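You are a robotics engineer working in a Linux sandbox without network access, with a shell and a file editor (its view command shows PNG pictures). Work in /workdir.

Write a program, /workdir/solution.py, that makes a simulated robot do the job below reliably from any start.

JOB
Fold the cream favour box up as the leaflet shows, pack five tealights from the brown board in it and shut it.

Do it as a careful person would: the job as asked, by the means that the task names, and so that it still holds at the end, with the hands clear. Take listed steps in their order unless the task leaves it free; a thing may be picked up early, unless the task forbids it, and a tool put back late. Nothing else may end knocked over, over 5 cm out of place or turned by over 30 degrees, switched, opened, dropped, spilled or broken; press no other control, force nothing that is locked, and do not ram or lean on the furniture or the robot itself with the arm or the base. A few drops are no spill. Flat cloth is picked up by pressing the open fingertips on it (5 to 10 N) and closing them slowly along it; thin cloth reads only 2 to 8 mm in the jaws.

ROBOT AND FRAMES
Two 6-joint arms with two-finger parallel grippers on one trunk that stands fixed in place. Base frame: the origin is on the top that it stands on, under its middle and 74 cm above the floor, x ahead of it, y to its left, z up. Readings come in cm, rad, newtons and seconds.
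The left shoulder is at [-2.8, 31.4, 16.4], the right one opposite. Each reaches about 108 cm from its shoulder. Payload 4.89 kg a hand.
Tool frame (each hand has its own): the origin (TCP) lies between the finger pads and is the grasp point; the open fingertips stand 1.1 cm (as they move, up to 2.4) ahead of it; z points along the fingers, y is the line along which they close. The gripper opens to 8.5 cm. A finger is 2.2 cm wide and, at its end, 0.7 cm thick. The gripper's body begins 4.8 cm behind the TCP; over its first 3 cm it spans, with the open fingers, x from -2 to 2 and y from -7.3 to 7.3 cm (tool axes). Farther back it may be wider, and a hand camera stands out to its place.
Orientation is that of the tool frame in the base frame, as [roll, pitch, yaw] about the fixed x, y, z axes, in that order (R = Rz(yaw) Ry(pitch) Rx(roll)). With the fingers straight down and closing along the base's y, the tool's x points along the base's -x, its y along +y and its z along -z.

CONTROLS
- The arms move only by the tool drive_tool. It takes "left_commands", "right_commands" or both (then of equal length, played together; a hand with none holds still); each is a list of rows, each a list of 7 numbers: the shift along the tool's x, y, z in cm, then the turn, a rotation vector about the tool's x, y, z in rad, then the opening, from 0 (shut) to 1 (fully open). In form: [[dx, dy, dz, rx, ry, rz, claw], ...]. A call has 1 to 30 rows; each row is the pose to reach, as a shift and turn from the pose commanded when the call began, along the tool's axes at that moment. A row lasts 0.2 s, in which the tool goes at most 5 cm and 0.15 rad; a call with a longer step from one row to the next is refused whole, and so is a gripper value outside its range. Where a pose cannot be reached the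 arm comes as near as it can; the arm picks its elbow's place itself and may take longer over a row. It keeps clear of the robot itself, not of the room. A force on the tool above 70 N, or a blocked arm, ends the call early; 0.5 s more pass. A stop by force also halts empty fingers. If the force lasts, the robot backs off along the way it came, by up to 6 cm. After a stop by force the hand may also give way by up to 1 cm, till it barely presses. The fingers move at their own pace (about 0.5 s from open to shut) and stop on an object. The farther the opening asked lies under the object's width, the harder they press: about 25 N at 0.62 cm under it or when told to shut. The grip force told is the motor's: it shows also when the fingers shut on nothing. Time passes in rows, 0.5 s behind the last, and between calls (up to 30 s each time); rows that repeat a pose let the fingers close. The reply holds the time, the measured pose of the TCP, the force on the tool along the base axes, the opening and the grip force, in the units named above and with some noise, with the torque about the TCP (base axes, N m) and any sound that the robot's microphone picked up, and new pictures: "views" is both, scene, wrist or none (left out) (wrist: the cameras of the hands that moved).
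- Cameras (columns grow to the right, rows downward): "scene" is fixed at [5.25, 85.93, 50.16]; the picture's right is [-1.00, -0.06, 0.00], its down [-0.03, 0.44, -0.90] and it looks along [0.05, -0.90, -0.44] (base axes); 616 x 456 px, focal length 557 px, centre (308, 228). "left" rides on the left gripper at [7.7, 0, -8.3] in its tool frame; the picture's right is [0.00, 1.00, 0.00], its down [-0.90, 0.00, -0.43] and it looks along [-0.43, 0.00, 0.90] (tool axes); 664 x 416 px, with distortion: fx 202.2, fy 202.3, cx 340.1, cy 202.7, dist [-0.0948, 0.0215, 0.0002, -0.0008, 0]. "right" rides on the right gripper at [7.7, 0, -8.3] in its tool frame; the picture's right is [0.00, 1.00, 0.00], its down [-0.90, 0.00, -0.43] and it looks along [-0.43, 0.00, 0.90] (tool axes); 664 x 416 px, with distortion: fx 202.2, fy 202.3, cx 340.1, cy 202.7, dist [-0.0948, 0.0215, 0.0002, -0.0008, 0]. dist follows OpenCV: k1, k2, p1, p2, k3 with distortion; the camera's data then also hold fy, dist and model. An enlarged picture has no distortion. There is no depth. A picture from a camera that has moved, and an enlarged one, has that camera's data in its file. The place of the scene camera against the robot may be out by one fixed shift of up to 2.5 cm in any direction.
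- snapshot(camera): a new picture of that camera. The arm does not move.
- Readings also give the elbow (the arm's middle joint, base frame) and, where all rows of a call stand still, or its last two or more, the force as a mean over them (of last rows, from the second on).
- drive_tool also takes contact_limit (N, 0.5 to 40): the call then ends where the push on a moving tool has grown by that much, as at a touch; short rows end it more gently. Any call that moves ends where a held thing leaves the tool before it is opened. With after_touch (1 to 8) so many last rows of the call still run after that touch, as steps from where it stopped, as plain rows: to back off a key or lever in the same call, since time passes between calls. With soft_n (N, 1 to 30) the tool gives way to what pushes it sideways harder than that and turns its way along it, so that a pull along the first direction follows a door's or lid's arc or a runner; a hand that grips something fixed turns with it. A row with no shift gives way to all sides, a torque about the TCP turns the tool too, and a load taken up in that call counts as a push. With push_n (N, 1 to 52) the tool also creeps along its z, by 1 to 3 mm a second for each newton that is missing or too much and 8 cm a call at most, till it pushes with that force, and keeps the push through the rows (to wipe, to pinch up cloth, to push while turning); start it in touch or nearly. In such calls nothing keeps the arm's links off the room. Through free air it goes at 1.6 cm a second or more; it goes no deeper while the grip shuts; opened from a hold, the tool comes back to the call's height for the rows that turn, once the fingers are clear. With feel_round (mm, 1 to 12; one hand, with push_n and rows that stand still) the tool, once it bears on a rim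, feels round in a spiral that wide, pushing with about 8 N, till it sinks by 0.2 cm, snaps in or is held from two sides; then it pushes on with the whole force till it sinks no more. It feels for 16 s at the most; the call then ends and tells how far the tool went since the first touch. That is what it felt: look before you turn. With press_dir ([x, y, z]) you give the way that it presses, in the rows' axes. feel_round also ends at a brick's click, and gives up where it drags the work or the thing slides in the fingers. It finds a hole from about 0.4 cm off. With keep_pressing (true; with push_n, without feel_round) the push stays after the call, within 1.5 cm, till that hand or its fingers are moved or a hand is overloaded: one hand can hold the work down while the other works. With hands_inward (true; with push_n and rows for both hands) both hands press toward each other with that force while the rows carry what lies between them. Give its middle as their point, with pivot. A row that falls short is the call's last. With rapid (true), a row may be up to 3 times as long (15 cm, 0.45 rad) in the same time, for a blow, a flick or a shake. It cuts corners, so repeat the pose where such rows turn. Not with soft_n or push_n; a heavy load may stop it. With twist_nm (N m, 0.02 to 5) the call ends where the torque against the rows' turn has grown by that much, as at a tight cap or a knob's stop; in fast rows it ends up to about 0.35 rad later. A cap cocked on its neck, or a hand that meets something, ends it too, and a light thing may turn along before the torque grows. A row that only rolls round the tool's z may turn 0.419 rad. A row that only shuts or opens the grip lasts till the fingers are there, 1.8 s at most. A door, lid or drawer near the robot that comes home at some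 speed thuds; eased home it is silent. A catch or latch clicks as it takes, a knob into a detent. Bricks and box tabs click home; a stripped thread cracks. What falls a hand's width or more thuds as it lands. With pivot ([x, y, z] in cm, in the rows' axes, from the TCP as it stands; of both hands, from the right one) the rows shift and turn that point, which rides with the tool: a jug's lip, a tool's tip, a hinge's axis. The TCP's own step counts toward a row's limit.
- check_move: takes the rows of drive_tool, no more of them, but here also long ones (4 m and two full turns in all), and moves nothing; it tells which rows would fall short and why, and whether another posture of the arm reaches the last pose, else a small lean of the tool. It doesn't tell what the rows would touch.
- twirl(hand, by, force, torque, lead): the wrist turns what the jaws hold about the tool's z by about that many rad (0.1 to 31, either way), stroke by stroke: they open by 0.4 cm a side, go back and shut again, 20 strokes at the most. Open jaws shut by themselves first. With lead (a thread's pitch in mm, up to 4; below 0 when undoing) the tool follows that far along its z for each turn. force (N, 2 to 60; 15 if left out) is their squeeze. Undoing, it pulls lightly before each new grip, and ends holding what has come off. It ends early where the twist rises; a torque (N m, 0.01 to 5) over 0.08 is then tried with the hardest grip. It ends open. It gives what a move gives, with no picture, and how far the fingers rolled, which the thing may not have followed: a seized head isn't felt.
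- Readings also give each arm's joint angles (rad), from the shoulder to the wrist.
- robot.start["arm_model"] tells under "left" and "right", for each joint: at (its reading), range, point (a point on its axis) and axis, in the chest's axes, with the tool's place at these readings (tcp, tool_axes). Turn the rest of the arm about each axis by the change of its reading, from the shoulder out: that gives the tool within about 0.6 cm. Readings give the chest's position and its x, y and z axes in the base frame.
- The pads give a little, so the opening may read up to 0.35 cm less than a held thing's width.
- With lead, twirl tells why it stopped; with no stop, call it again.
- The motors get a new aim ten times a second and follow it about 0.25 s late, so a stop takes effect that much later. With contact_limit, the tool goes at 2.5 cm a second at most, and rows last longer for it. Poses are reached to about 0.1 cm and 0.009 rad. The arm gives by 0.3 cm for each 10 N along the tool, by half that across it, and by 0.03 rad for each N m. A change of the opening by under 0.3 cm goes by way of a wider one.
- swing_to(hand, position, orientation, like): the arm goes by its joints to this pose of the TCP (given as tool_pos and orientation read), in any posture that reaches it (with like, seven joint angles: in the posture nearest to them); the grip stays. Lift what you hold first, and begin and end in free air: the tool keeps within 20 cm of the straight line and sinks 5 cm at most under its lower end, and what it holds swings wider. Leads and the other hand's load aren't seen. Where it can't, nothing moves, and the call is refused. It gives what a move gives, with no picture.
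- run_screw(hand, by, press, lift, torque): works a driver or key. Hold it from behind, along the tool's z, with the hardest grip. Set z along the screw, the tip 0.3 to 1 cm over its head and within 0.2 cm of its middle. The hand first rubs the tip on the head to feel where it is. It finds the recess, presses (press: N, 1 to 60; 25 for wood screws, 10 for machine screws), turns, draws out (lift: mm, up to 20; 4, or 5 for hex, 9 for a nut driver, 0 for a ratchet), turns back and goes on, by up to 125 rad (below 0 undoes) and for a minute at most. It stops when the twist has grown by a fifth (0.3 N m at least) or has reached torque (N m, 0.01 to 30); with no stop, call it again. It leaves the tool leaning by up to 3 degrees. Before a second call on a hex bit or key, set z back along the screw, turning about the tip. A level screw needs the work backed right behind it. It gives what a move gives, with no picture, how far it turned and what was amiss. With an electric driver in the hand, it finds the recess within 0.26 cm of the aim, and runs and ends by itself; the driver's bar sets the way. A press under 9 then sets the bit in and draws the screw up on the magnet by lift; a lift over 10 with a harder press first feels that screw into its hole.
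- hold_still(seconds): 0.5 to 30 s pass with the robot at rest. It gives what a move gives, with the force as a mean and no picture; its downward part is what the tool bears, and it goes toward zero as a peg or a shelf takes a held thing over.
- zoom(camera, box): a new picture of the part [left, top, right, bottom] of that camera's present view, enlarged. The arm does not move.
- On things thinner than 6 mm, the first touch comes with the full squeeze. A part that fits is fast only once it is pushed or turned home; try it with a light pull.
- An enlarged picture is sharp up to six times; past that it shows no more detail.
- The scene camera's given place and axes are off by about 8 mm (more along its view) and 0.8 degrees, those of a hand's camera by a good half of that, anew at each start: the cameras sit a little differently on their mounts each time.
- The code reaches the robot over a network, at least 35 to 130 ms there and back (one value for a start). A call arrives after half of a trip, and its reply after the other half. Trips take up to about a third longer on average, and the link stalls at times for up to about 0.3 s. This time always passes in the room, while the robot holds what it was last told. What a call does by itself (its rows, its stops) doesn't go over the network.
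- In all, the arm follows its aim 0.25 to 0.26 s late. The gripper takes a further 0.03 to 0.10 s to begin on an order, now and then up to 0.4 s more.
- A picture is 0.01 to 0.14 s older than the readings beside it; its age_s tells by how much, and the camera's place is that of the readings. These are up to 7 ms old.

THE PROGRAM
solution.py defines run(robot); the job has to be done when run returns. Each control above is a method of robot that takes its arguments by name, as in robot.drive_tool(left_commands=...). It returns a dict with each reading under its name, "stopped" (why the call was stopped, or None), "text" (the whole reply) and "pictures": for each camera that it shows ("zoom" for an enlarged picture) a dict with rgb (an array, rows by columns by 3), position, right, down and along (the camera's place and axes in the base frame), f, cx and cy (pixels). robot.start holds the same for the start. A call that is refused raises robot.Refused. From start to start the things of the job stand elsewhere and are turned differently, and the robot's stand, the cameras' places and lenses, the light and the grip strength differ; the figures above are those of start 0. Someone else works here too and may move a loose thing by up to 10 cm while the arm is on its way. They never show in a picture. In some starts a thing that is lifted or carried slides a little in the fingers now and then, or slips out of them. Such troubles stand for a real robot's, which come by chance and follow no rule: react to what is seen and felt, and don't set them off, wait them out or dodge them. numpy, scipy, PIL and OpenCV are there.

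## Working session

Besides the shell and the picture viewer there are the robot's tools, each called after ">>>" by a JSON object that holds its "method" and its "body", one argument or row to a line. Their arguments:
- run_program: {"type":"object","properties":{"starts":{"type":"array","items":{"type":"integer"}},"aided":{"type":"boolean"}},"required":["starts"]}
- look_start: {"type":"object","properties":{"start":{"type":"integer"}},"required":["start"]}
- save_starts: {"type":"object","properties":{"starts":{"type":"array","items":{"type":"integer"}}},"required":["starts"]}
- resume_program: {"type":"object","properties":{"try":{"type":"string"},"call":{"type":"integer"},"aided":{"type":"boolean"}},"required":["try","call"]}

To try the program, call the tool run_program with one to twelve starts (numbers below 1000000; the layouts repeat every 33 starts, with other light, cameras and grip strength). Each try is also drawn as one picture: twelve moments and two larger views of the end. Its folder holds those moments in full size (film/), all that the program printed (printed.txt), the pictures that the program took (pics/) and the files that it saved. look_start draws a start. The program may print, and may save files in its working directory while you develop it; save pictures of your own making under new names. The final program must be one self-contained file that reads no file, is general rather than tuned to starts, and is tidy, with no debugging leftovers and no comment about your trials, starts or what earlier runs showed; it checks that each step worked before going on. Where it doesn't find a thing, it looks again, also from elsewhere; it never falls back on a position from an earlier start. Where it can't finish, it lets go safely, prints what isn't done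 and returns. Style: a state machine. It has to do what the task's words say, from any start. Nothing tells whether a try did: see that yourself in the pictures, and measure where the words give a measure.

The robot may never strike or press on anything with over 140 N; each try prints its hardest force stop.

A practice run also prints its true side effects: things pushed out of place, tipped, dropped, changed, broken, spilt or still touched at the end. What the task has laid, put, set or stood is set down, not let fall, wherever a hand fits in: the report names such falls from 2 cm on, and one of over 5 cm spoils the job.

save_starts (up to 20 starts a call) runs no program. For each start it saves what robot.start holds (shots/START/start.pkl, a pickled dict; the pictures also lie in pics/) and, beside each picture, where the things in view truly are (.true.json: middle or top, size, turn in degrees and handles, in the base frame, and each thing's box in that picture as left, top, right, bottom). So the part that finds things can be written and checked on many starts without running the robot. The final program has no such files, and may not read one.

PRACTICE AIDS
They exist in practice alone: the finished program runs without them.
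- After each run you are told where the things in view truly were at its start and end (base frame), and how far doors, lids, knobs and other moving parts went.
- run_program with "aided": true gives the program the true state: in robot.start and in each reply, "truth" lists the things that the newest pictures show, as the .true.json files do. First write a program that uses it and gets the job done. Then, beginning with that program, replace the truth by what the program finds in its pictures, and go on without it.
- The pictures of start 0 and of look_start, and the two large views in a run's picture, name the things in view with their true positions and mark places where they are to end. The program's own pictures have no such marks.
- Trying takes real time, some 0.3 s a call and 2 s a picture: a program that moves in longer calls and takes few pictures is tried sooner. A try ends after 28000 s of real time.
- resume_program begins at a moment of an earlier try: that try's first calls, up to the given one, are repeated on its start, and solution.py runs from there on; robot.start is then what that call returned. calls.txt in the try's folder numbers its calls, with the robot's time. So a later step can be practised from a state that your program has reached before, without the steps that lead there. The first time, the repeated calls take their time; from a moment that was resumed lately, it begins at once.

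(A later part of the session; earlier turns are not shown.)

```bash
cd /workdir && cat src/b_rig.py
```

```text
# ---------------------------------------------------------------- moving

class Arm:
    def __init__(self, name, reply):
        self.name, self.side = name, 1 if name == 'right' else -1
        self.holding = False
        self.white, self.camera_error = None, np.zeros(6)
        self.read(reply)
        self.aim = self.pose

    def read(self, reply):
        def get(key):
            return np.array(reply[f'{self.name}_{key}'], float)
        axes = Rotation.from_euler('xyz', get('orientation')).as_matrix()
        self.pose = Pose(get('tool_pos'), axes, float(np.clip(get('gripper_width'), 0, 8.5)))
        self.force = get('ft_force')
        self.q = np.delete(get('joint angles'), 2)

    def spheres(self):
        return forward(self.side, self.q, self.pose.w)[1]


class Rig:
    """Both arms, moved along checked paths."""

    def __init__(self, robot, room):
        self.robot, self.room = robot, room
        self.arms = [Arm('left', robot.start), Arm('right', robot.start)]
        self.rng = np.random.default_rng(0)
        self.lost_hold, self.sounds = False, ''

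    def other(self, arm):
        return self.arms[arm is self.arms[0]]

    def call(self, name, **arguments):
        try:
            reply = getattr(self.robot, name)(**arguments)
        except self.robot.Refused as why:
            raise Trouble(f'{name} was refused: {why}')
        DEV.called(name, reply)  #DEV
        self.sounds += ''.join(re.findall(r'heard:.*', reply['text']))
        for arm in self.arms:
            if arm.name + '_tool_pos' in reply:
                arm.read(reply)
        return reply

    def play(self, paths, step=4., turn=.14, wait=0, **options):
        """Move the arms through poses. A hand that holds the card down keeps pressing meanwhile.
        Returns whether a contact limit ended the move."""
        count = len(next(iter(paths.values())))
        paths = {**{arm: [arm.aim] * count for arm in self.arms if arm.holding}, **paths}
        rows = {arm: [arm.aim] for arm in paths}
        for i in range(count):
            legs = {arm: (rows[arm][-1], path[i], turn_between(rows[arm][-1].R, path[i].R))
                    for arm, path in paths.items()}
            n = int(max(max(norm(b.p - a.p) / step, norm(r) / turn) for a, b, r in legs.values()) + .999) or 1
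            for arm, (a, b, r) in legs.items():
                rows[arm] += [Pose(a.p + (b.p - a.p) * t, a.R @ Rotation.from_rotvec(r * t).as_matrix(), b.w)
                              for t in np.arange(1, n + 1) / n]
        rows = {arm: poses[1:] + poses[-1:] * wait for arm, poses in rows.items()}
        while any(rows.values()):
            n = min(next((i for i, pose in enumerate(poses[:30]) if norm(turn_between(arm.aim.R, pose.R)) > 2.6),
                         min(30, len(poses))) for arm, poses in rows.items())
            commands = {arm.name + '_commands': [
                [*map(float, arm.aim.R.T @ (p - arm.aim.p)), *map(float, turn_between(arm.aim.R, R)), float(w / 8.5)]
                for p, R, w in poses[:n]] for arm, poses in rows.items()}
            reply = self.call('drive_tool', views='none', **commands, **options)
            stopped = reply['stopped'] or ('out of reach' in reply['text'] and 'a pose was out of reach')
            if not stopped:
                for arm in rows:
                    arm.aim, rows[arm] = rows[arm][n - 1], rows[arm][n:]
                continue
            DEV.log('   stop:', stopped[:400], '|', DEV.extra(reply), *[a.q for a in rows])  #DEV
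            for arm in rows:
                arm.aim = arm.pose._replace(w=arm.aim.w)
            if 'left the tool' in stopped:
                self.lost_hold = True
                done = int(re.search(r'row (\d+)', stopped)[1]) - 1
                return self.play({arm: poses[done:] for arm, poses in rows.items()}, 4.9, .149, **options)
            if 'as much as was asked' in stopped:
                return True
            raise Trouble(stopped)
        return False

    def spheres_at(self, arm, poses):
        """The arm's spheres at these poses, and the room round each."""
        poses = Pose(*map(np.array, zip(*poses)))
        q, usable = inverse(arm.side, poses)
        spheres = forward(arm.side, q, poses.w)[1]
        return spheres, np.where(usable, self.room.arm_gap(spheres), -20)

    def path_gap(self, arm, poses):
        """The room round an arm along these poses, with the other arm parked at its best."""
        spheres, gap = self.spheres_at(arm, poses)
        q = inverse(arm.side, Pose(*map(np.array, zip(*poses))))[0]
        if gap.min() < 0 or abs(np.diff(q, axis=0)).max(initial=0) > 2:
            return min(gap.min(), -1)
        return min(gap.min(), self.parkings(self.other(arm), spheres[::3])[2].max() - 1)

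    def parkings(self, arm, others):
        """Raised postures of an arm: joint angles, poses, and their gaps to these spheres of the other arm."""
        q = np.array([[q1, -.12, bend, bend - .12, np.pi / 2, np.clip(arm.q[5], -1.5, 1.5)]
                      for q1 in (1.7, 1.3, .9, .5, 0, -.4) for bend in (1.2, .7)])
        poses, spheres = forward(arm.side, q, np.zeros(len(q)))
        gap = arm_gap(others[:, None], spheres[None]).min(0)
        return q, poses, np.where(self.room.arm_gap(spheres) > 1.5, gap, -20)

    def route(self, arm, goal, width, margin):
        """Joint angles along a free way to goal, by two random trees; None if there is none."""
        start, others = arm.q, self.other(arm).spheres()
        box = np.zeros((1, 3)) if self.room.box is None else to_world(self.room.box, box_points(self.room.state))

        def line(a, b):
            return np.linspace(a, b, int(abs(a - b).max() / .04) + 2)

        def clearance(q):
            spheres = forward(arm.side, q, width + 0 * q[:, 0])[1]
            hand, radii = spheres[:, WRIST:], RADII[WRIST:]
            return least(self.room.arm_gap(spheres), arm_gap(spheres, others), (hand[..., 2] - radii).min(-1) - 6,
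                         gaps(hand, radii, raised(box), 0))

        def free(q):
            need = least(margin, ends[0] - .3 + 4 * abs(q - start).max(1), ends[1] - .3 + 4 * abs(q - goal).max(1))
            return (clearance(q) > need) & joints_usable(q, .08)

        def nearest(tree, q):
            return min(tree, key=lambda branch: abs(branch[-1] - q).sum())

        ends = clearance(np.array([start, goal]))
        if arm_gap(forward(arm.side, goal, width)[1], others) < .2:
            return None
        trees, way = [[[start]], [[goal]]], [start, goal]
        if not free(line(start, goal)).all():
            for i in range(600):
                growing, facing = trees[i % 2], trees[1 - i % 2]
                q = growing[self.rng.integers(len(growing))][-1] + self.rng.normal(size=6) * [.4, .3, .3, .3, .2, .4]
                branch = nearest(growing, q)
                leg = line(branch[-1], q)
                reached = np.cumprod(free(leg)).sum()
                if reached < 3:
                    continue
                growing.append(branch + [leg[reached - 1]])
                meeting = nearest(facing, leg[reached - 1])
                if free(line(leg[reached - 1], meeting[-1])).all():
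                    way = (growing[-1] + meeting[::-1])[::-1 if i % 2 else 1]
                    break
            else:
                return None
        legs, i = [], 0
        while i < len(way) - 1:
            j = next((j for j in range(len(way) - 1, i + 1, -1) if free(line(way[i], way[j])).all()), i + 1)
            legs.append(line(way[i], way[j]))
            i = j
        return np.concatenate(legs)

    def travel(self, arm, goal, may_park=True):
        """Bring a hand through free air to a pose."""
        q, usable = inverse(arm.side, goal)
        if not usable:
            raise Trouble('a pose is out of reach')
        for margin in (3, 1.5):
            way = self.route(arm, q, max(goal.w, arm.pose.w), margin)
            if way is not None:
                break
        else:
            if not may_park or self.other(arm).holding:
                raise Trouble(f'no free way for the {arm.name} arm')
            self.park(self.other(arm), forward(arm.side, np.linspace(arm.q, q, 8), np.zeros(8))[1])
            return self.travel(arm, goal, False)
        p, R, _ = forward(arm.side, way)[0]
        rows = [0]
        for i in range(1, len(way) - 1):
            if norm(p[i + 1] - p[rows[-1]]) > 4.8 or norm(turn_between(R[rows[-1]], R[i + 1])) > .148:
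                rows.append(i)
        self.play({arm: [Pose(p[i], R[i], goal.w) for i in rows[1:]] + [goal]}, 4.9, .149, wait=1)
        arm.aim = arm.pose._replace(w=goal.w)

    def draw_in(self):
        """Swing both arms level until they are over the table, and only then raise them."""
        for arm in self.arms:
            poses, spheres = forward(arm.side, arm.q + np.outer(np.arange(0, 1.6, .05), np.eye(6)[0]))
            inside = np.argmax((abs(spheres[:, ELBOW:, 1]) + RADII[ELBOW:]).max(1) < 56)
            self.play({arm: [Pose(p, R, 0.) for p, R in zip(poses.p[:inside + 1], poses.R)]})
        self.play({arm: [shifted(arm.aim, (44 - arm.aim.p[2]) * Z)] for arm in self.arms})

    def park(self, arm, others, first=True):
        """Take an arm up out of the way of these spheres of the other arm."""
        q, poses, gap = self.parkings(arm, others)
        blocked = self.parkings(arm, self.other(arm).spheres()[None])[2] < 2
        best = np.argmax(least(3 * gap - 6, gap, 7) - .3 * abs(q - arm.q).max(1) - abs(q[:, 0] - .6) - blocked * (2 if first else 30))
        if blocked[best] and first:
            self.park(self.other(arm), forward(arm.side, q[best][None], np.zeros(1))[1], False)
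        self.travel(arm, Pose(poses.p[best], poses.R[best], 0.), False)

    def make_way(self, arm, poses):
        """Park the other arm if it stands near these poses."""
        spheres, idle = self.spheres_at(arm, poses)[0], self.other(arm)
        if arm_gap(spheres, idle.spheres()).min() < 5:
            self.park(idle, spheres)
```

```bash
cd /workdir && cat src/c_see.py src/c_eyes.py
```

```text
# ---------------------------------------------------------------- reading pictures

GRIPPER_OUTLINE = np.array([(322, 224), (362, 224), (368, 262), (580, 416), (104, 416), (316, 262)])


class View:
    """A hand camera's picture. Each colour is a layer: 1 on it, -1 off it, 0 where the robot hides things."""

    def __init__(self, picture, arm, spheres, radii):
        self.arm, self.picture = arm, picture
        self.axes = np.array([picture[key] for key in ('right', 'down', 'along')]).T
        r, g, b = np.moveaxis(100 * np.log(picture['rgb'].astype('f') + 6), -1, 0)
        self.sharp = np.dstack([(r + g + b) / 3, (r + g) / 2 - b, r - g])
        soft = cv2.GaussianBlur(self.sharp, (0, 0), 1)
        light = soft[..., 0] - np.percentile(soft[..., 0], 90)
        if arm.white is None:
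            bright = soft[light > -25]
            counts, levels = np.histogram(bright[:, 1], 80, (-20, 20))
            arm.white = np.median(bright[abs(bright[:, 1] - levels[ndimage.gaussian_filter(counts, 2).argmax()]) < 2], 0)
        yellow, red = soft[..., 1] - arm.white[1], soft[..., 2] - arm.white[2]
        purple, brown = (yellow < -14) & (red > 6), (yellow > 12) & (red > 4 + .42 * yellow)
        hidden = np.uint8((light < -125) & (yellow < 9) | (yellow < -7) & ~ndimage.binary_dilation(purple, iterations=3))
        hidden, robot = cv2.morphologyEx(hidden, cv2.MORPH_OPEN, np.ones((3, 3))), np.zeros_like(hidden)
        cv2.fillPoly(robot, [GRIPPER_OUTLINE], int(arm.pose.w < 1))
        for (u, v), distance, radius in zip(self.pixels(spheres), norm(spheres - self.origin()), radii):
            if distance > radius + 1:
                cv2.circle(robot, (int(u), int(v)), int(picture['f'] * radius / distance), 1, -1)
        seen = 1 - cv2.dilate(hidden | robot, np.ones((5, 5))).astype('f')
        cream = np.where(brown, -1, np.clip((yellow - 4.5 + np.minimum(light + 25, 0) / 12) / 2, -1, 1))
        self.layers = {name: (seen * layer).astype('f') for name, layer in dict(
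            seen=1, cream=cream * ~purple, brown=2. * brown - 1 + purple, purple=2. * purple - 1).items()}

    def origin(self):
        return self.picture['position'] + self.axes @ self.arm.camera_error[:3]

    def pixels(self, points):
        picture, (k1, k2, p1, p2, _) = self.picture, self.picture['dist']
        rays = (points - self.origin()) @ (self.axes @ rot(self.arm.camera_error[3:], norm(self.arm.camera_error[3:])))
        depth = np.maximum(rays[..., 2], .3 * norm(rays[..., :2]) + 1e-6)
        x, y = rays[..., 0] / depth, rays[..., 1] / depth
        r2 = x * x + y * y
        scale = 1 + r2 * (k1 + k2 * r2) + 2 * (p1 * y + p2 * x)
        return vec(picture['f'] * (x * scale + p2 * r2) + picture['cx'], picture['fy'] * (y * scale + p1 * r2) + picture['cy'])

    def colour(self, name, points):
        return sample(self.layers[name], self.pixels(points))

    def edge_strength(self, points, directions, lines, reach):
        """Look across edges for a sharp step or, where lines is set, a dark line. Returns the pixels,
        the pixel shift of one step across, and the strength at each step within reach."""
        at = self.pixels(points)
        along = self.pixels(points + .1 * directions) - at
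        size = np.maximum(.5, .08 * self.picture['f'] / norm(points - self.origin()))[:, None]
        across = unit(along)[:, ::-1] * [1, -1] * size
        line = at[:, None] + np.arange(-reach - 6, reach + 7)[:, None] * across[:, None]
        profile = sum(sample(self.sharp, line + k * along[:, None]) for k in (-3, -1, 1, 3))[..., :2] / [-90, 24]

        def near(k):
            return profile[:, 6 + k:profile.shape[1] - 6 + k]
        step = np.maximum(abs(near(2) - near(-2)) - .35 * abs(near(6) - near(-6)), 0)
        ridge = np.maximum(near(0) - (near(3) + near(-3)) / 2, 0)
        strength = np.where(lines[:, None], ridge.sum(-1), 1.4 * step.sum(-1))
        seen = sample(self.layers['seen'], line[:, reach + 2:reach + 11:4]).min(1) > .99
        return at, across, strength, seen & (norm(along) > .4 * size[:, 0])


def sample(image, pixels):
    flat = pixels.reshape(-1, 2).astype('f')
    rows = np.resize(flat, (len(flat) // 256 + 1, 256, 2))
    values = cv2.remap(image, rows, None, cv2.INTER_LINEAR)
    return values.reshape(-1, *image.shape[2:])[:len(flat)].reshape(pixels.shape[:-1] + image.shape[2:])


def grid(xs, ys, z=0.):
    return vec(*np.meshgrid(xs, ys), z).reshape(-1, 3)


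class Pattern:
    """Points of a thing that have a colour (sign 1) or lack it (sign -1). A miss counts strictness times."""

    def __init__(self, colour, inside, outside=np.zeros((0, 3)), strictness=1):
        self.colour, self.points, self.strictness = colour, np.r_[inside, outside], strictness
        self.signs = np.r_[np.ones(len(inside)), -np.ones(len(outside)) * len(inside) / max(len(outside), 1)] / len(inside)

    def values(self, views, places):
        world = to_world(places, self.points)
        return np.concatenate([view.colour(self.colour, world) * self.signs for view in views], -1) / len(views)

    def score(self, views, places):
        values = self.values(views, places)
        return np.minimum(values, self.strictness * values).sum(-1)

    def agreement(self, views, place):
        """How much of the pattern is in sight, and how well that part agrees (-1 to 1)."""
        values = self.values(views, place)
        return abs(values).sum() / abs(self.signs).sum(), values.sum() / (abs(values).sum() + 1e-6)

    def locate(self, views, middle, span, rng, first=1500):
        """The best place within a span: the most promising of many random ones are searched around."""
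        def score(places, _=None):
            return np.concatenate([self.score(views, part) for part in np.array_split(places, len(places) // 400)])

        def around(place, near):
            return search(score, place - np.minimum(span, near), place + np.minimum(span, near), 9, rng, 400, 4)
        places = rng.uniform(np.subtract(middle, span), np.add(middle, span), (first, 3))
        found = [around(place, [6, 6, 20]) for place in places[np.argsort(-score(places))[:first // 1500]]]
        return around(max(found, key=lambda result: result[0])[1], [2, 2, 6])[1]


def leaflet_pattern():
    def face(points):
        return vec(points[:, 0], points[:, 1] * .551 - LEAFLET[1], points[:, 1] * .834)
    drawings = [(x, y) for y in (14.7, 23.5) for x in (-15.2, -5, 5.1)] + [(15.2, 24)]
    inside = [grid([x - 2, x, x + 2], [y - 1, y + 1]) for x, y in drawings]
    inside += [grid([x - 3, x, x + 3], [4.4, 7]) for x in (-10.3, 10.1)]
    paper = [grid([-19, -17, -3.5, 0, 4, 16.5, 19], [3, 7]), grid(np.arange(-18, 19, 4), [10.4, 19.2, 27.7]),
             grid([12, 15, 18], [13, 16])]
    return Pattern('cream', face(np.concatenate(inside)), face(np.concatenate(paper)), 3)


def board_pattern():
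    rim = [vec(*along(rect(-8.5 - d, 8.5 + d, -12 - d, 12 + d), 2.5).T, BOARD[2]) for d in (-.8, -2, .4, 1.6)]
    return Pattern('brown', np.r_[rim[0], rim[1]], np.r_[rim[2], rim[3]])


def find_lights(views, middle, half, height):
    """Tealights within half of a point, as purple discs on a map of the level of their middles."""
    offsets = np.arange(-half, half, .15)
    points = vec(*np.meshgrid(offsets + middle[0], offsets + middle[1]), height)
    purple = [view.colour('purple', points) for view in views]
    purple = sum(purple) / np.maximum(sum(abs(layer) for layer in purple), 1)
    radius = .15 * norm(vec(*np.mgrid[-18:19, -18:19]))
    disc = np.clip(2.2 - radius, 0, .8) - .15 * (abs(radius - 2.45) < .25)
    response, found = cv2.filter2D(purple, -1, disc / disc[disc > 0].sum(), borderType=cv2.BORDER_CONSTANT), []
    while response.max() > .4:
        peak = points[np.unravel_index(response.argmax(), response.shape)]
        distance = norm(points - peak)
        weights = np.maximum(response - response.max() + .1, 0) * (distance < 1.2)
        found.append(np.tensordot(weights, points, 2) / weights.sum())
        response[distance < 3.3] = -1
    return np.reshape(found, (-1, 3))


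def find_table(views):
    """The table's middle. Its front edge is the nearest long line where the pictures turn dark."""
    def drops(points, out):
        def light(view, step):
            return sample(view.sharp, view.pixels(points + step * out))[..., 0]
        return sum(np.clip(light(view, -1) - light(view, 1) - 15, 0, 40) * (view.colour('brown', points + out) < .5)
                   for view in views).sum(0)

    xs, ys = np.arange(15, 80, .5), np.arange(-9, 9, .5)
    ahead = drops(vec(*np.meshgrid(xs, np.arange(-55, 56, 2)), 0), X)
    first = np.argmax(ahead > .5 * ahead.max())
    front = xs[first + ahead[first:first + 5].argmax()]
    lines = vec(*np.meshgrid(ys, front - np.arange(2, 20))[::-1], 0)
    return np.array([front - TABLE[0], ys[sum(drops(lines + side * TABLE[1] * Y, side * Y) for side in (-1, 1)).argmax()]])


class BoxModel:
    """The box's edges and faces, and how they fit some views."""

    def __init__(self):
        self.names = list(PANELS)
        self.borders = np.zeros((len(PANELS), max(len(panel.outline) for panel in PANELS.values()), 3))
        rows = []
        for i, panel in enumerate(PANELS.values()):
            corners = vec(*np.array(panel.outline).T, 0)
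            for j, (a, b) in enumerate(zip(corners, np.roll(corners, -1, 0))):
                direction, n = unit(b - a), int(norm(b - a) / 1.1 + .3)
                out = np.cross(direction, Z) * np.sign(np.cross(direction, Z) @ (a - corners.mean(0)))
                self.borders[i, j] = *out[:2], -out @ a
                rows += [(i, a + (b - a) * (k + .5) / n, direction, out) for k in range(n)]
        self.owner, self.point, self.direction, self.out = map(np.array, zip(*rows))
        beyond = self.inside(self.point + .1 * self.out)
        self.hinge = np.where(beyond.any(0), np.maximum(beyond.argmax(0), self.owner), 0)
        self.fill = np.r_[grid(np.arange(-13.2, 14, 2.4), np.arange(-17.3, 28.5, 2.27), CARD / 2)]
        covered = self.inside(self.fill, .3)
        self.fill, self.fill_owner = self.fill[covered.any(0)], covered.argmax(0)[covered.any(0)]

    def inside(self, points, margin=0.):
        """For each panel, which of these points of the blank (or of its own list) lie in it."""
        return (points[..., :2] @ np.swapaxes(self.borders[..., :2], 1, 2) + self.borders[:, None, :, 2]
                + margin * norm(self.borders[:, None, :, :2]) <= 0).all(-1)

    def frames(self, place, state):
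        """Each panel's turn and shift from the blank into the world."""
        frames = {None: (rot_z(place[2]), place * [1, 1, 0])}
        for name, panel in PANELS.items():
            (R, t), hinge = frames[panel.parent], panel.hinge + CARD / 2 * Z
            turn = R @ rot(vec(panel.out[1], -panel.out[0], 0), state[name]) if state.get(name) else R
            frames[name] = turn, t + (R - turn) @ hinge
        return map(np.array, zip(*list(frames.values())[1:]))

    def pattern(self, state):
        R, t = self.frames(np.zeros(3), state)
        return Pattern('cream', thinned(apply(R[self.fill_owner], self.fill) + t[self.fill_owner]))

    def edges(self, view, place, state, reach):
        """The edge points in sight: their panels, their places on the blank, and what edge_strength finds."""
        R, t = self.frames(place, state)
        eyes = apply(np.swapaxes(R, 1, 2), view.origin() - t) - CARD / 2 * Z
        toward = unit(eyes[self.owner] - self.point)
        face, bend = np.sign(toward[:, 2:]), np.array([state.get(name, 0) for name in self.names])[self.hinge]
        lines = np.where(self.hinge > 0, abs(bend) < 15, (toward * self.out).sum(-1) > .25)
        local = self.point + CARD / 2 * (Z + face * (Z * ((self.hinge > 0) | ~lines)[:, None]
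                                                     - self.out * np.clip(bend / 90, -1, 1)[:, None]))
        world = apply(R[self.owner], local) + t[self.owner]
        rays = (world - view.origin()) @ R
        share = -eyes[:, 2:] / np.where(abs(rays[..., 2]) < 1e-6, 1e-6, rays[..., 2])
        blocked = self.inside(eyes[:, None] + share[..., None] * rays) & (share > 0) & ((1 - share) * norm(rays) > .1)
        blocked[self.owner, np.arange(len(world))] = False
        rows = ~blocked.any(0)
        *found, seen = view.edge_strength(world[rows], apply(R[self.owner], self.direction)[rows], lines[rows], reach)
        return [part[seen] for part in (self.owner[rows], self.hinge[rows], local[rows], *found)]

    def support(self, views, place, state):
        """Per panel, the evidence for this shape and the most that its edges in sight could give."""
        evidence, most = np.zeros((2, len(PANELS)))
        R, t = self.frames(place, state)
        for view in views:
            owner, hinge, _, _, _, strength = self.edges(view, place, state, 2)
            weight = np.where(hinge > 0, .25, 1)
            np.add.at(evidence, owner, weight * (np.minimum((strength * [.6, .9, 1, .9, .6]).max(1), .9) - .4))
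            np.add.at(most, owner, weight * .5)
            cream = view.colour('cream', apply(R[self.fill_owner], self.fill) + t[self.fill_owner])
            np.add.at(evidence, self.fill_owner, np.minimum(cream, 0) * .7)
        return evidence, most

    def quality(self, views, place, state):
        """How much better the edges fit here than a little beside: about 0.7 if right and 0.1 if wrong."""
        evidence, most = np.sum(self.support(views, place, state), 1)
        beside = [self.support(views, place + step, state)[0].sum() for step in grid([-.5, .5], [-.5, .5])]
        return (evidence - np.mean(beside) + 3) / (most + 5)

    def refine(self, views, place, state, spreads, reaches=(10, 6, 3), arms=(), firmness=.5):
        """Fit the place, the panels' angles within their spreads, and these arms' cameras to the edges."""
        names = list(spreads)
        start = np.r_[place, [state.get(name, 0) for name in names], np.zeros(6 * len(arms))]
        spread = np.r_[np.array([1, 1, 4]) / firmness, list(spreads.values()), ([.4] * 3 + [.5] * 3) * len(arms)]
        values = np.r_[start[:3 + len(names)], *(arm.camera_error for arm in arms)]

        def unpack(values):
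            for arm, error in zip(arms, values[3 + len(names):].reshape(-1, 6)):
                arm.camera_error = error
            return values[:3], {**state, **dict(zip(names, values[3:]))}

        def misses(values):
            R, t = self.frames(*unpack(values))
            return np.concatenate([((view.pixels(apply(R[owner], local) + t[owner]) - at) * across).sum(-1)
                                   for view, owner, local, at, across in matches])

        for reach in reaches:
            matches, weights = [], []
            for view in views:
                owner, hinge, local, at, across, strength = self.edges(view, *unpack(values), reach)
                steps = np.arange(-reach, reach + 1)
                peak = (np.sqrt(strength) * np.exp(-.5 * (steps / reach) ** 2)).argmax(1)
                around = strength ** 2 * (abs(steps - steps[peak, None]) <= 2) + 1e-9
                at = at + across * (around @ steps / around.sum(1))[:, None]
                matches.append((view, owner, local, at, across / norm(across)[:, None] ** 2))
                weights.append(np.clip(strength[np.arange(len(at)), peak] - .15, 0, .8) * np.where(hinge > 0, .3, 1))
            miss = misses(values)
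            slopes = np.array([(misses(values + .01 * step) - miss) / .01 for step in np.eye(len(values))]).T
            change = 0 * values
            for scale in (reach, reach / 2, max(reach / 4, 1), 1):
                weight = .5 * np.concatenate(weights) / (1 + ((miss + slopes @ change) / scale) ** 2) ** 2
                change = -np.linalg.solve(slopes.T * weight @ slopes + np.diag(spread ** -2),
                                          slopes.T * weight @ miss + (values - start) / spread ** 2)
            values = values + change
        return unpack(values)

    def fit(self, views, place, state, worked):
        """The evidence, place and state that result from a guess. Panels that do not fit are tried at all angles."""
        fixed = LATCHED if LATCHED.items() <= state.items() else {}

        def refine(place, state, reaches):
            spreads = {name: 15 if name in worked else 3 for name in state if abs(state[name]) > 4 and name not in fixed}
            return self.refine(views, place, {name: state[name] for name in [*spreads, *fixed]}, spreads, reaches)

        place, state = refine(place, state, (12, 7, 4))
        for _ in range(2):
            evidence, most = self.support(views, place, state)
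            doubtful = [name for name, got, could in zip(PANELS, evidence, most)
                        if name in {*worked, *state} - {*fixed} and got < could * (.5 if name in worked else .1) - 1]
            before = state
            for name in doubtful:
                trials = [state] + [{**state, name: angle} for angle in range(-45 * ('ear' in name), 136, 5)]
                values = [self.support(views, place, trial)[0].sum() for trial in trials]
                values[0] += 1 if name in worked else 3
                state = trials[np.argmax(values)]
            if state is before:
                break
            place, state = refine(place, state, (6, 3))
        return self.support(views, place, state)[0].sum(), place, state

    def read(self, views, place, states, worked, rng):
        """The best fit from some guessed states, starting at a place and at wherever the card shows."""
        starts = []
        for state in states:
            for start in (place, self.pattern(state).locate(views, place, [16, 16, 45], rng)):
                start = self.refine(views, start, state, {}, (12, 6))[0]
                starts.append((self.support(views, start, state)[0].sum(), start, state))
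        starts.sort(key=lambda start: -start[0])
        distinct = [start for i, start in enumerate(starts) if not any(
            start[2] is other[2] and norm(start[1] - other[1]) < .5 for other in starts[:i])]
        return max((self.fit(views, start, state, worked) for _, start, state in distinct[:3]), key=lambda fit: fit[0])


# ---------------------------------------------------------------- looking

class Eyes:
    """Keeps the room up to date from the hands' cameras."""

    def __init__(self, rig):
        self.rig, self.room, self.model = rig, rig.room, BoxModel()
        self.patterns = {'leaflet': leaflet_pattern(), 'board': board_pattern()}
        self.seen_state = {}

    def view(self, arm):
        picture = self.rig.call('snapshot', camera=arm.name)['pictures'][arm.name]
        return View(picture, arm, np.r_[arm.spheres()[:HAND], self.rig.other(arm).spheres(), MAST],
                    .7 * np.r_[RADII[:HAND], RADII, MAST_RADII])

    def overview(self, roll, x):
        rig = self.rig
        for arm in sorted(rig.arms, key=lambda arm: -arm.side * arm.pose.p[1]):
            rig.travel(arm, Pose(vec(x, -18 * arm.side, 46), rot_z(roll * arm.side) @ frame(-Z, Y), 0.))
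        return [self.view(arm) for arm in rig.arms]

    def survey(self, x):
        """Find everything from high over the table. Returns the views."""
        room, rng = self.room, self.rig.rng
        room.leaflet = None
        ahead = self.overview(0, x)
        views = ahead + self.overview(90, x)
        room.table = find_table(ahead)
        for name, pattern in {**self.patterns, 'box': self.model.pattern(room.state)}.items():
            places = [pattern.locate(views, [*room.table, 0], [TABLE[0], 45, 180], rng, 12000)]
            if getattr(room, name) is not None:
                places.insert(0, pattern.locate(views, getattr(room, name), [14, 14, 45], rng))
            place = places[np.argmax(pattern.score(views, np.array(places)) - .05 * np.arange(len(places)))]
            DEV.log('  found', name, place, np.round(pattern.agreement(views, place), 2))  #DEV
            share, agreement = pattern.agreement(views, place)
            if share < .15 or agreement < .6:
                raise Trouble(f'the {name} is not in sight')
            setattr(room, name, place)
        lights = self.lights_near(views, room.table, TABLE[1])
        room.lights = lights[~room.in_box(lights) & (room.table_gap(lights) > -1)]
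        return views

    def calibrate(self, views):
        """Two low views of the flat blank by a hand, turned opposite ways, show how its camera really sits."""
        room = self.room
        for arm in self.rig.arms:
            yaws = np.arange(0, 360, 30)
            for _ in range(2):
                pose = self.look_pose([arm], yaws, (22, 28, 34))[1]
                if pose:
                    self.go_look(arm, pose)
                    views = views + [self.view(arm)]
                    yaws = np.degrees(np.arctan2(pose.R[1, 0], pose.R[0, 0])) + np.arange(-60, 61, 30)
        place = self.model.pattern({}).locate(views[-1:], room.box, [3, 3, 8], self.rig.rng)
        room.box = self.model.refine(views, place, {}, {}, (16, 12, 8, 5, 3, 3), self.rig.arms)[0]
        DEV.log('  calibrated', room.box, *[a.camera_error for a in self.rig.arms], np.round([self.model.quality([v], room.box, {}) for v in views], 2))  #DEV
        if min(self.model.quality([view], room.box, {}) for view in views[4:]) < .3:
            for arm in self.rig.arms:
                arm.camera_error = np.zeros(6)
            raise Trouble('the views of the blank do not agree')

    def target(self):
        return to_world(self.room.box, 3 * Y[None])[0]

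    def look_pose(self, arms, yaws, heights):
        """The best arm and pose from which to see the box; the pose is None if there is none."""
        rig, best = self.rig, (0, None, None)
        for arm in arms:
            choices = np.array([(yaw, lean, height) for height in heights for yaw in yaws for lean in (0, -15, 15, -30)])
            yaw, lean, height = choices.T
            R = rot_z(yaw) @ frame(vec(0, sind(lean), -cosd(lean)), Y)
            poses = Pose(self.target() - height[:, None] * R[..., 2] - 3 * R[..., 0], R, 0 * yaw)
            q, usable = inverse(arm.side, poses)
            costs = .06 * (height - heights[0]) + .03 * abs(lean) + .1 * abs(q - arm.q).max(1) + .4 * (arm is not arms[0])
            for i in np.argsort(costs):
                if usable[i] and 3 - costs[i] > best[0]:
                    pose = Pose(poses.p[i], R[i], 0.)
                    best = max(best, (min(rig.path_gap(arm, [pose]), 3) - costs[i], arm, pose), key=lambda option: option[0])
        return best[1:]

    def go_look(self, arm, pose):
        """Bring a hand to a pose, with the other arm out of its view."""
        rig = self.rig
        idle, spheres = rig.other(arm), rig.spheres_at(arm, [pose])[0]
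        sight = np.array(chain(self.target(), pose.p, 5))
        if arm_gap(spheres, idle.spheres()).min() < 5 or gaps(idle.spheres()[ELBOW:], RADII[ELBOW:], sight, 0) < 14:
            rig.park(idle, spheres)
        rig.travel(arm, pose)

    def guesses(self):
        """States that the last piece of work may have left the box in."""
        room = self.room
        yield room.state
        for names, outcomes in ((FRONT, ((0, 0, 0), (20, 10, 40), (48, 52, 20), (48, 52, 60), (85, 70, 75))),
                                (['back wall', 'lid'], ((0, 0), (12, 10), (28, 0), (52, 52), (75, 65), (88, 78)))):
            if room.worked & set(names):
                yield from ({**self.seen_state, **dict(zip(names, angles))} for angles in outcomes)

    def view_box(self, favourite):
        """Measure the box's place and folds from above. Returns the view."""
        rig, room, model = self.rig, self.room, self.model
        for yaws in ((0, 180, 20, -20, 160, 200), (60, 90, 120, 240, 270, 300)):
            arm, pose = self.look_pose([favourite, rig.other(favourite)], room.box[2] + np.array(yaws), (24, 29, 34))
            if not pose:
                continue
            self.go_look(arm, pose)
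            views = [self.view(arm)]
            _, place, state = model.read(views, room.box, list(self.guesses()), room.worked, rig.rng)
            DEV.viewed(self, views, place, state)  #DEV
            if model.quality(views, place, state) > .35:
                room.box, room.state, room.worked, self.seen_state = place, state, set(), state
                return views[0]
        raise Trouble('the box is not as expected')

    def confirm_box(self, arms, tolerance):
        """Check from where the hands are that the box has not moved."""
        room, model = self.room, self.model
        views = [self.view(arm) for arm in arms]
        place = model.refine(views, room.box, room.state, {}, (10, 6, 3), firmness=2)[0]
        DEV.confirmed(self, views, place)  #DEV
        moved, room.box = norm((place - room.box) * [1, 1, .2]), place
        if moved > tolerance or model.quality(views, place, room.state) < .3:
            raise Trouble('the box has moved')

    def confirm_room(self, view):
        for name, pattern in self.patterns.items():
            share, agreement = pattern.agreement([view], getattr(self.room, name))
            DEV.log('  still', name, round(share, 2), round(agreement, 2))  #DEV
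            if share > .4 and agreement < .4:
                raise Trouble(f'the {name} has moved')

    def lights_near(self, views, middle, half):
        """The middles of the tealights near a point, on the board or beside it."""
        lights = []
        for point in find_lights(views, middle, half, BOARD[2] + WAX_LEVEL):
            on_board = (abs(to_local(self.room.board, point[None])[0, :2]) < BOARD[:2]).all()
            lights += [point] if on_board else list(find_lights(views, point, 4, WAX_LEVEL)[:1])
        return np.reshape(lights, (-1, 3)) + (LIGHT_HEIGHT / 2 - WAX_LEVEL) * Z

    def find_light(self, arm, expected, tolerance):
        """Where a tealight is, seen from close by."""
        lights = self.lights_near([self.view(arm)], expected, 6)
        DEV.lit(expected, lights)  #DEV
        lights = lights[norm(lights - expected) < tolerance]
        if not len(lights):
            raise Trouble('a tealight has moved')
        return lights[0]

    def packed_lights(self, view):
        """The tealights in the box, in its frame."""
        lights = find_lights([view], self.room.box, 13, CARD + WAX_LEVEL)
        return to_local(self.room.box, lights[self.room.in_box(lights)])[:, :2]
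```

```bash
cd /workdir && cat src/d_plan.py
```

```text
# ---------------------------------------------------------------- planning the folds
# A Mark says where the working fingertip's leading corner is to be, in the box frame.

Mark = namedtuple('Mark', 'point state width normal roll lean', defaults=(0., None, 0., 0.))
HOVER, WALL_HEIGHT = 9, 5.6
ON_WALL = dict(hold=(-7, 7, -6.4, -6.4), on_wall=True)
# How far a panel is bent, and where it then comes to rest.
BENDS = {**dict.fromkeys(SIDES, (161, 90)), **dict.fromkeys(EARS, (150, 87)),
         'left wing': (166, 95), 'right wing': (166, 95), 'flap': (181, 105)}


def shifted_mark(mark, step):
    return mark._replace(point=mark.point + step)


def hovering(mark):
    return mark._replace(point=np.r_[mark.point[:2], max(HOVER, mark.point[2] + 3)])


class Task:
    """Something to do at the box. A stance is a vector of the choices left free, within self.bounds;
    self.start and self.swept are the box's points before and during the work."""

    def clearance(self, room, side, places, stances, floor):
        """The smallest gap that each stance leaves; those under floor need not be exact."""
        raise NotImplementedError

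    def plan(self, room, rng, shift_box):
        """The best (clearance, box place, stance, working side), with the box where it is or moved."""
        span = np.array([14, 16, 50. * bool(standing_sides(room.state))]) * shift_box
        here = room.box[None]
        now, swept = min(.5, room.box_gap(here, self.start)[0]), room.box_gap(here, self.swept)[0] + 1.5

        def score(side, trials, floor):
            places, stances = trials[:, :3], trials[:, 3:]
            if not shift_box:
                return np.minimum(swept, self.clearance(room, side, places, stances, floor))
            gap, cost = room.box_gap(places, self.swept) + 1, .02 * norm((places - here) * [1, 1, .25])
            rows = gap - cost > floor
            if rows.any():
                on_way = [room.box_gap(here + (places[rows] - here) * t, self.start) - now + 2.2 for t in (.33, .67)]
                gap[rows] = least(gap[rows], *on_way, self.clearance(room, side, places[rows], stances[rows], floor))
            return gap - cost

        found = []
        for side in (1, -1) if room.box[1] > 0 else (-1, 1):
            value, best = search(lambda trials, floor: score(side, trials, floor),
                                 np.r_[room.box - span, self.bounds[0]], np.r_[room.box + span, self.bounds[1]],
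                                 2.3, rng, *((3000, 22) if shift_box else (1200, 12)))
            found.append((value, best[:3], best[3:], side))
            if value > 2.2:
                break
        return max(found, key=lambda result: result[0])


class Fold(Task):
    """A two-handed fold. Its stance: where along the edge the finger works, its lean outward and
    sideways, its roll; where the other hand presses, its lean and roll."""

    def __init__(self, name, out, marks, along=(0, 0), hold=(-6.5, 6.5, -4.5, 4.5), lean=(-10, -2),
                 rolls=(90, 270), offset=5., on_wall=False, guided=()):
        self.name, self.out, self.across = name, out, np.cross(Z, out)
        self.marks, self.held = marks + [mark for mark, _ in guided], len(marks)
        self.guides = [point for _, point in guided]
        self.rolls, self.offset, self.on_wall = np.array(rolls, float), offset, on_wall
        self.bounds = np.array([along, lean, (-25, 25), (0, len(rolls) - .001), hold[:2], hold[2:],
                                (-.6, .6), (-.6, -.2 if on_wall else .6), (-180, 180)], float).T
        shapes = [box_points(mark.state) for mark in self.marks]
        self.start, self.swept = shapes[0], thinned(np.concatenate(shapes))
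        self.shapes = [raised(shape) for shape in shapes]
        self.swept_held = thinned(np.concatenate(self.shapes[:self.held]))
        if on_wall:
            self.swept_held = np.r_[self.swept_held[self.swept_held[:, 2] > 6.5], [-50 * Z]]

    def work(self, stance, mark):
        """The working hand's pose. As it rolls for a pinch, it also comes upright."""
        tilt = np.tan(np.radians(stance[..., 1:3] * [1 - mark.roll / 90, 1] + [mark.lean, 0]))
        roll = self.rolls[stance[..., 3].astype(int)] + mark.roll * np.sign(stance[..., 3] - 2)
        R = frame(-Z - tilt @ [self.out, self.across], rot_z(roll) @ self.out)
        corners = TIP_CORNERS @ np.swapaxes(R, -1, -2)
        if mark.normal is None:
            lead = np.take_along_axis(corners, (corners @ (self.out + Z)).argmin(-1)[..., None, None], -2)[..., 0, :]
            lead = lead - mark.width / 2 * R[..., 1] * np.sign(R[..., 1] @ self.out)[..., None]
        else:
            reach = (corners @ mark.normal).max(-1) + np.maximum(0, -2 * R[..., 2] @ mark.normal)
            lead = reach[..., None] * mark.normal
        return tip_at(mark.point - lead + stance[..., :1] * abs(self.across), R, mark.width)

    @staticmethod
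    def other_tip(stance, toward):
        """The other hand's axes, and its fingertip's corner that leads in a direction."""
        R = frame(-vec(stance[..., 6], stance[..., 7], 1), rot_z(stance[..., 8]) @ Y)
        corners = TIP_CORNERS @ np.swapaxes(R, -1, -2)
        return R, np.take_along_axis(corners, (corners @ toward).argmax(-1)[..., None, None], -2)[..., 0, :]

    def hold(self, stance, height=0.):
        """The other hand's pose as it presses on flat card, or with its lowest corner on the front wall."""
        R, lowest = self.other_tip(stance, -Z)
        point = vec(stance[..., 4], stance[..., 5], (WALL_HEIGHT if self.on_wall else CARD) + height)
        return tip_at(point - lowest * [0, self.on_wall, 1], R, 0.)

    def guide(self, stance, point):
        """The other hand's pose as it pushes the lid's flap inward."""
        R, lead = self.other_tip(stance, Y - .2 * Z)
        return tip_at(point + stance[..., 4:5] * X - lead * [0, 1, 1], R, 0.)

    @staticmethod
    def reach(room, side, places, pose, shape, last):
        """An arm's spheres at a pose, the room round them, and its last joint's angle."""
        q, usable = inverse(side, pose_at(places, pose))
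        spheres = forward(side, q, pose.w + 0 * q[:, 0])[1]
        card = gaps(to_local(places, spheres[:, HAND:last]), RADII[HAND:last], shape, 0)
        gap = least(room.arm_gap(spheres), room.light_gap(spheres), 2 * card if last is None else card + 2)
        return spheres, np.where(usable, gap, -20), q[:, 5]

    def clearance(self, room, side, places, stances, floor):
        lean = norm(stances[:, 6:8])
        cost = .15 * lean ** 2 + 1e-4 * stances[:, 2] ** 2
        line = (self.marks[0].point + stances[:, :1] * abs(self.across)) @ self.across
        rows = np.arange(len(places))
        holder, gap, _ = self.reach(room, -side, places, self.hold(stances), self.swept_held, None)
        gap = least(gap, 2.5, 9 - 10 * lean, 2 + self.offset - abs(stances[:, 4:6] @ self.across[:2] - line))
        for pose in (self.hold(stances), self.work(stances, self.marks[0]))[:2 if self.marks[0].point[2] < 1 else 1]:
            gap = np.minimum(gap, room.table_gap(pose_at(places, pose).p) - .5)
        rolls = np.zeros(len(rows))
        for i, (mark, shape) in enumerate(zip(self.marks, self.shapes)):
            rows = rows[gap[rows] - cost[rows] > floor]
            if len(rows):
                worker, free, roll = self.reach(room, side, places[rows], self.work(stances[rows], mark), shape, TIPS)
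                free, rolls[rows] = np.where(i * abs(roll - rolls[rows]) > i * 3.2, -20, free), roll
                if i >= self.held:
                    holder[rows], room_left, _ = self.reach(
                        room, -side, places[rows], self.guide(stances[rows], self.guides[i - self.held]), shape, TIPS)
                    free = np.minimum(free, room_left)
                gap[rows] = least(gap[rows], free, arm_gap(worker, holder[rows]))
        return gap - cost


class Edge:
    """Marks for a finger that works at the free edge of a panel. Under upright the edge rests against
    the finger's side, past upright the fingertip bears on the panel's outer face."""

    def __init__(self, name, state):
        self.name, self.state, self.panel = name, state, PANELS[name]

    def bent(self, angle, wall):
        if self.name == 'inner wall':
            return {**self.state, 'front wall': wall, 'wall top': angle * .55, 'inner wall': angle * .45}
        if self.name == 'lid':
            return {**self.state, 'back wall': wall, 'lid': angle}
        state = {**self.state, self.name: angle}
        if self.name.endswith('side') and angle > 135:
            state.update({ear: 2 * (135 - angle) for ear in PANELS if PANELS[ear].parent == self.name})
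        return state

    def __call__(self, angle, wall=0., overlap=1.1, push=0.):
        state, panel = self.bent(angle, wall), self.panel
        past = angle + wall > 90
        point = folded(self.name, panel.hinge + (panel.length - overlap * past) * panel.out, state)
        if not past:
            point[2] = max(point[2] - overlap, .1 if angle and overlap > .5 else -.1)
        return Mark(point - push * panel.out, state)


def flap_fold(name, state):
    edge, now, top = Edge(name, state), state.get(name, 0), BENDS[name][0]
    marks = [edge(now, push=-1), edge(60), edge(110), edge(top), hovering(edge(now, push=-1)), hovering(edge(75, push=-1))]
    along = (18.7, 20.7) if name.endswith('wing') else (-5, 5)
    hold = (-6.5, 6.5, -4.5, 4.5) if name.endswith('side') else (-6, 6, 13.5, 22)
    return Fold(name, edge.panel.out, marks, along, hold)


class PinchFold(Fold):
    """The fingers hold a standing panel from above, at a point of the blank, and turn with it."""

    def __init__(self, name, panel, point, up, state, angles, **options):
        self.panel, self.point, self.up, self.state = panel, point + CARD / 2 * Z, up, state
        self.now, self.top, self.rest = angles
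        marks = [self.mark(self.now, 2.5), *(self.mark(angle) for angle in np.linspace(self.now, self.top, 5)[1:]),
                 hovering(self.mark(self.now, 2.5)), hovering(self.mark(self.rest, 2.5))]
        super().__init__(name, up, marks, lean=(0, 0), rolls=(0, 180), offset=30, **options)

    def bent(self, angle):
        return {**self.state, self.name: angle}

    def mark(self, angle, width=0.):
        state = self.bent(angle)
        point, higher, beside = folded(self.panel, [self.point, self.point + self.up, self.point + Z], state)
        return Mark(point, state, width, frame(point - higher, beside - point))

    def work(self, stance, mark):
        lean = frame(vec(sind(stance[..., 2]), 0, cosd(stance[..., 2])), Y)
        R = mark.normal @ lean @ rot_z(self.rolls[stance[..., 3].astype(int)])
        return tip_at(mark.point, R, CARD)._replace(w=mark.width)


class EarFold(PinchFold):
    """Held like this, an ear does not push its side over."""

    def __init__(self, name, state):
        self.name, self.side = name, PANELS[name].parent
        up = PANELS[self.side].out
        hold = (-6.5, 6.5, -4.5, 10) if 'front' in name else (-6.5, 6.5, -10, 4.5)
        super().__init__(name, name, 11.7 * up + 10.3 * PANELS[name].out, up, state,
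                         (state.get(name, 0), *BENDS[name]), hold=hold)

    def bent(self, angle):
        return {**super().bent(angle), self.side: np.interp(angle - self.now, (0, 30), (self.state[self.side], 89))}


class BackFold(PinchFold):
    """Lifts the lid by a wing. That breaks the back wall's crease, which a push on the lid would not."""

    def __init__(self, wing, state):
        self.name, up = 'back wall', PANELS[wing].out
        super().__init__(self.name, wing, 10.3 * up + 19.6 * Y, up, state, (state.get(self.name, 0), 62, 30), **ON_WALL)


def crease_mark(state, *angles):
    """Shut fingers on the inner wall, so near its crease that the narrow wall top bends instead."""
    state = {**state, **dict(zip(FRONT, angles))}
    return Mark(folded('inner wall', PANELS['inner wall'].hinge - .7 * Y, state), state, roll=90)


def pinch_mark(state, y, z, width, lean=0.):
    """The inner finger's pad at (y, z), the outer one beyond the front wall."""
    return Mark(vec(0, y + .65, z), {**state, 'front wall': 90, 'wall top': 90, 'inner wall': 45}, width,
                roll=90, lean=lean)


def front_angles(state):
    return state.get('front wall', 0), state.get('wall top', 0) + state.get('inner wall', 0)


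def front_fold(state):
    edge, (wall, bend) = Edge('inner wall', state), front_angles(state)
    first, behind = edge(bend, wall, push=-1), crease_mark(state, 20, 10, 5)
    marks = [first, edge(70), edge(70, 40), edge(70, 86), hovering(first)] if wall < 30 else []
    marks += [hovering(behind)._replace(roll=45), hovering(behind), behind, crease_mark(state, 90, 90, 28),
              pinch_mark(state, -4.2, 6.7, 6.5, 21), pinch_mark(state, -5.8, 1, 1), hovering(pinch_mark(state, -5, 0, 3))]
    return Fold('inner wall', -Y, marks, (-2, 2), (-6.5, 6.5, 1.5, 5), (-8, -1), (90, 270, 90, 270), 6)


def lid_mark(state, lid, flap=None):
    """The finger on the closing lid; it leans away to leave room at the flap."""
    share = np.clip((lid - 15) / 25, 0, 1)
    return Edge('lid', {**state, 'flap': flap or state['flap']})(lid, 91, 1.9 + .7 * share)._replace(lean=22 * share)


def flap_point(lid, flap, distance=3.):
    return folded('flap', PANELS['flap'].hinge + distance * Y, {'back wall': 90, 'lid': lid, 'flap': flap})


def lid_fold(state):
    edge, lid, wall = Edge('lid', state), state.get('lid', 0), state.get('back wall', 0)
    first = edge(lid, wall, 3.5, -2)
    marks = [first, edge(lid, (wall + 90) / 2, 2.5), edge(max(lid, 12), 90, 1.9), lid_mark(state, 42), hovering(first)]
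    guided = [(lid_mark(state, 56), flap_point(56, 45)), (lid_mark(state, 56, 108), flap_point(56, 108)),
              (lid_mark(state, 74, 110), flap_point(74, 110, 2.1)), (lid_mark(state, 90, 90), vec(0, -11, 10)),
              (hovering(lid_mark(state, 90, 90)), vec(0, -11, 10))]
    return Fold('lid', Y, marks, (-2, 2), (-5, 5, -6.4, -6.4), offset=11, on_wall=True, guided=guided)
```

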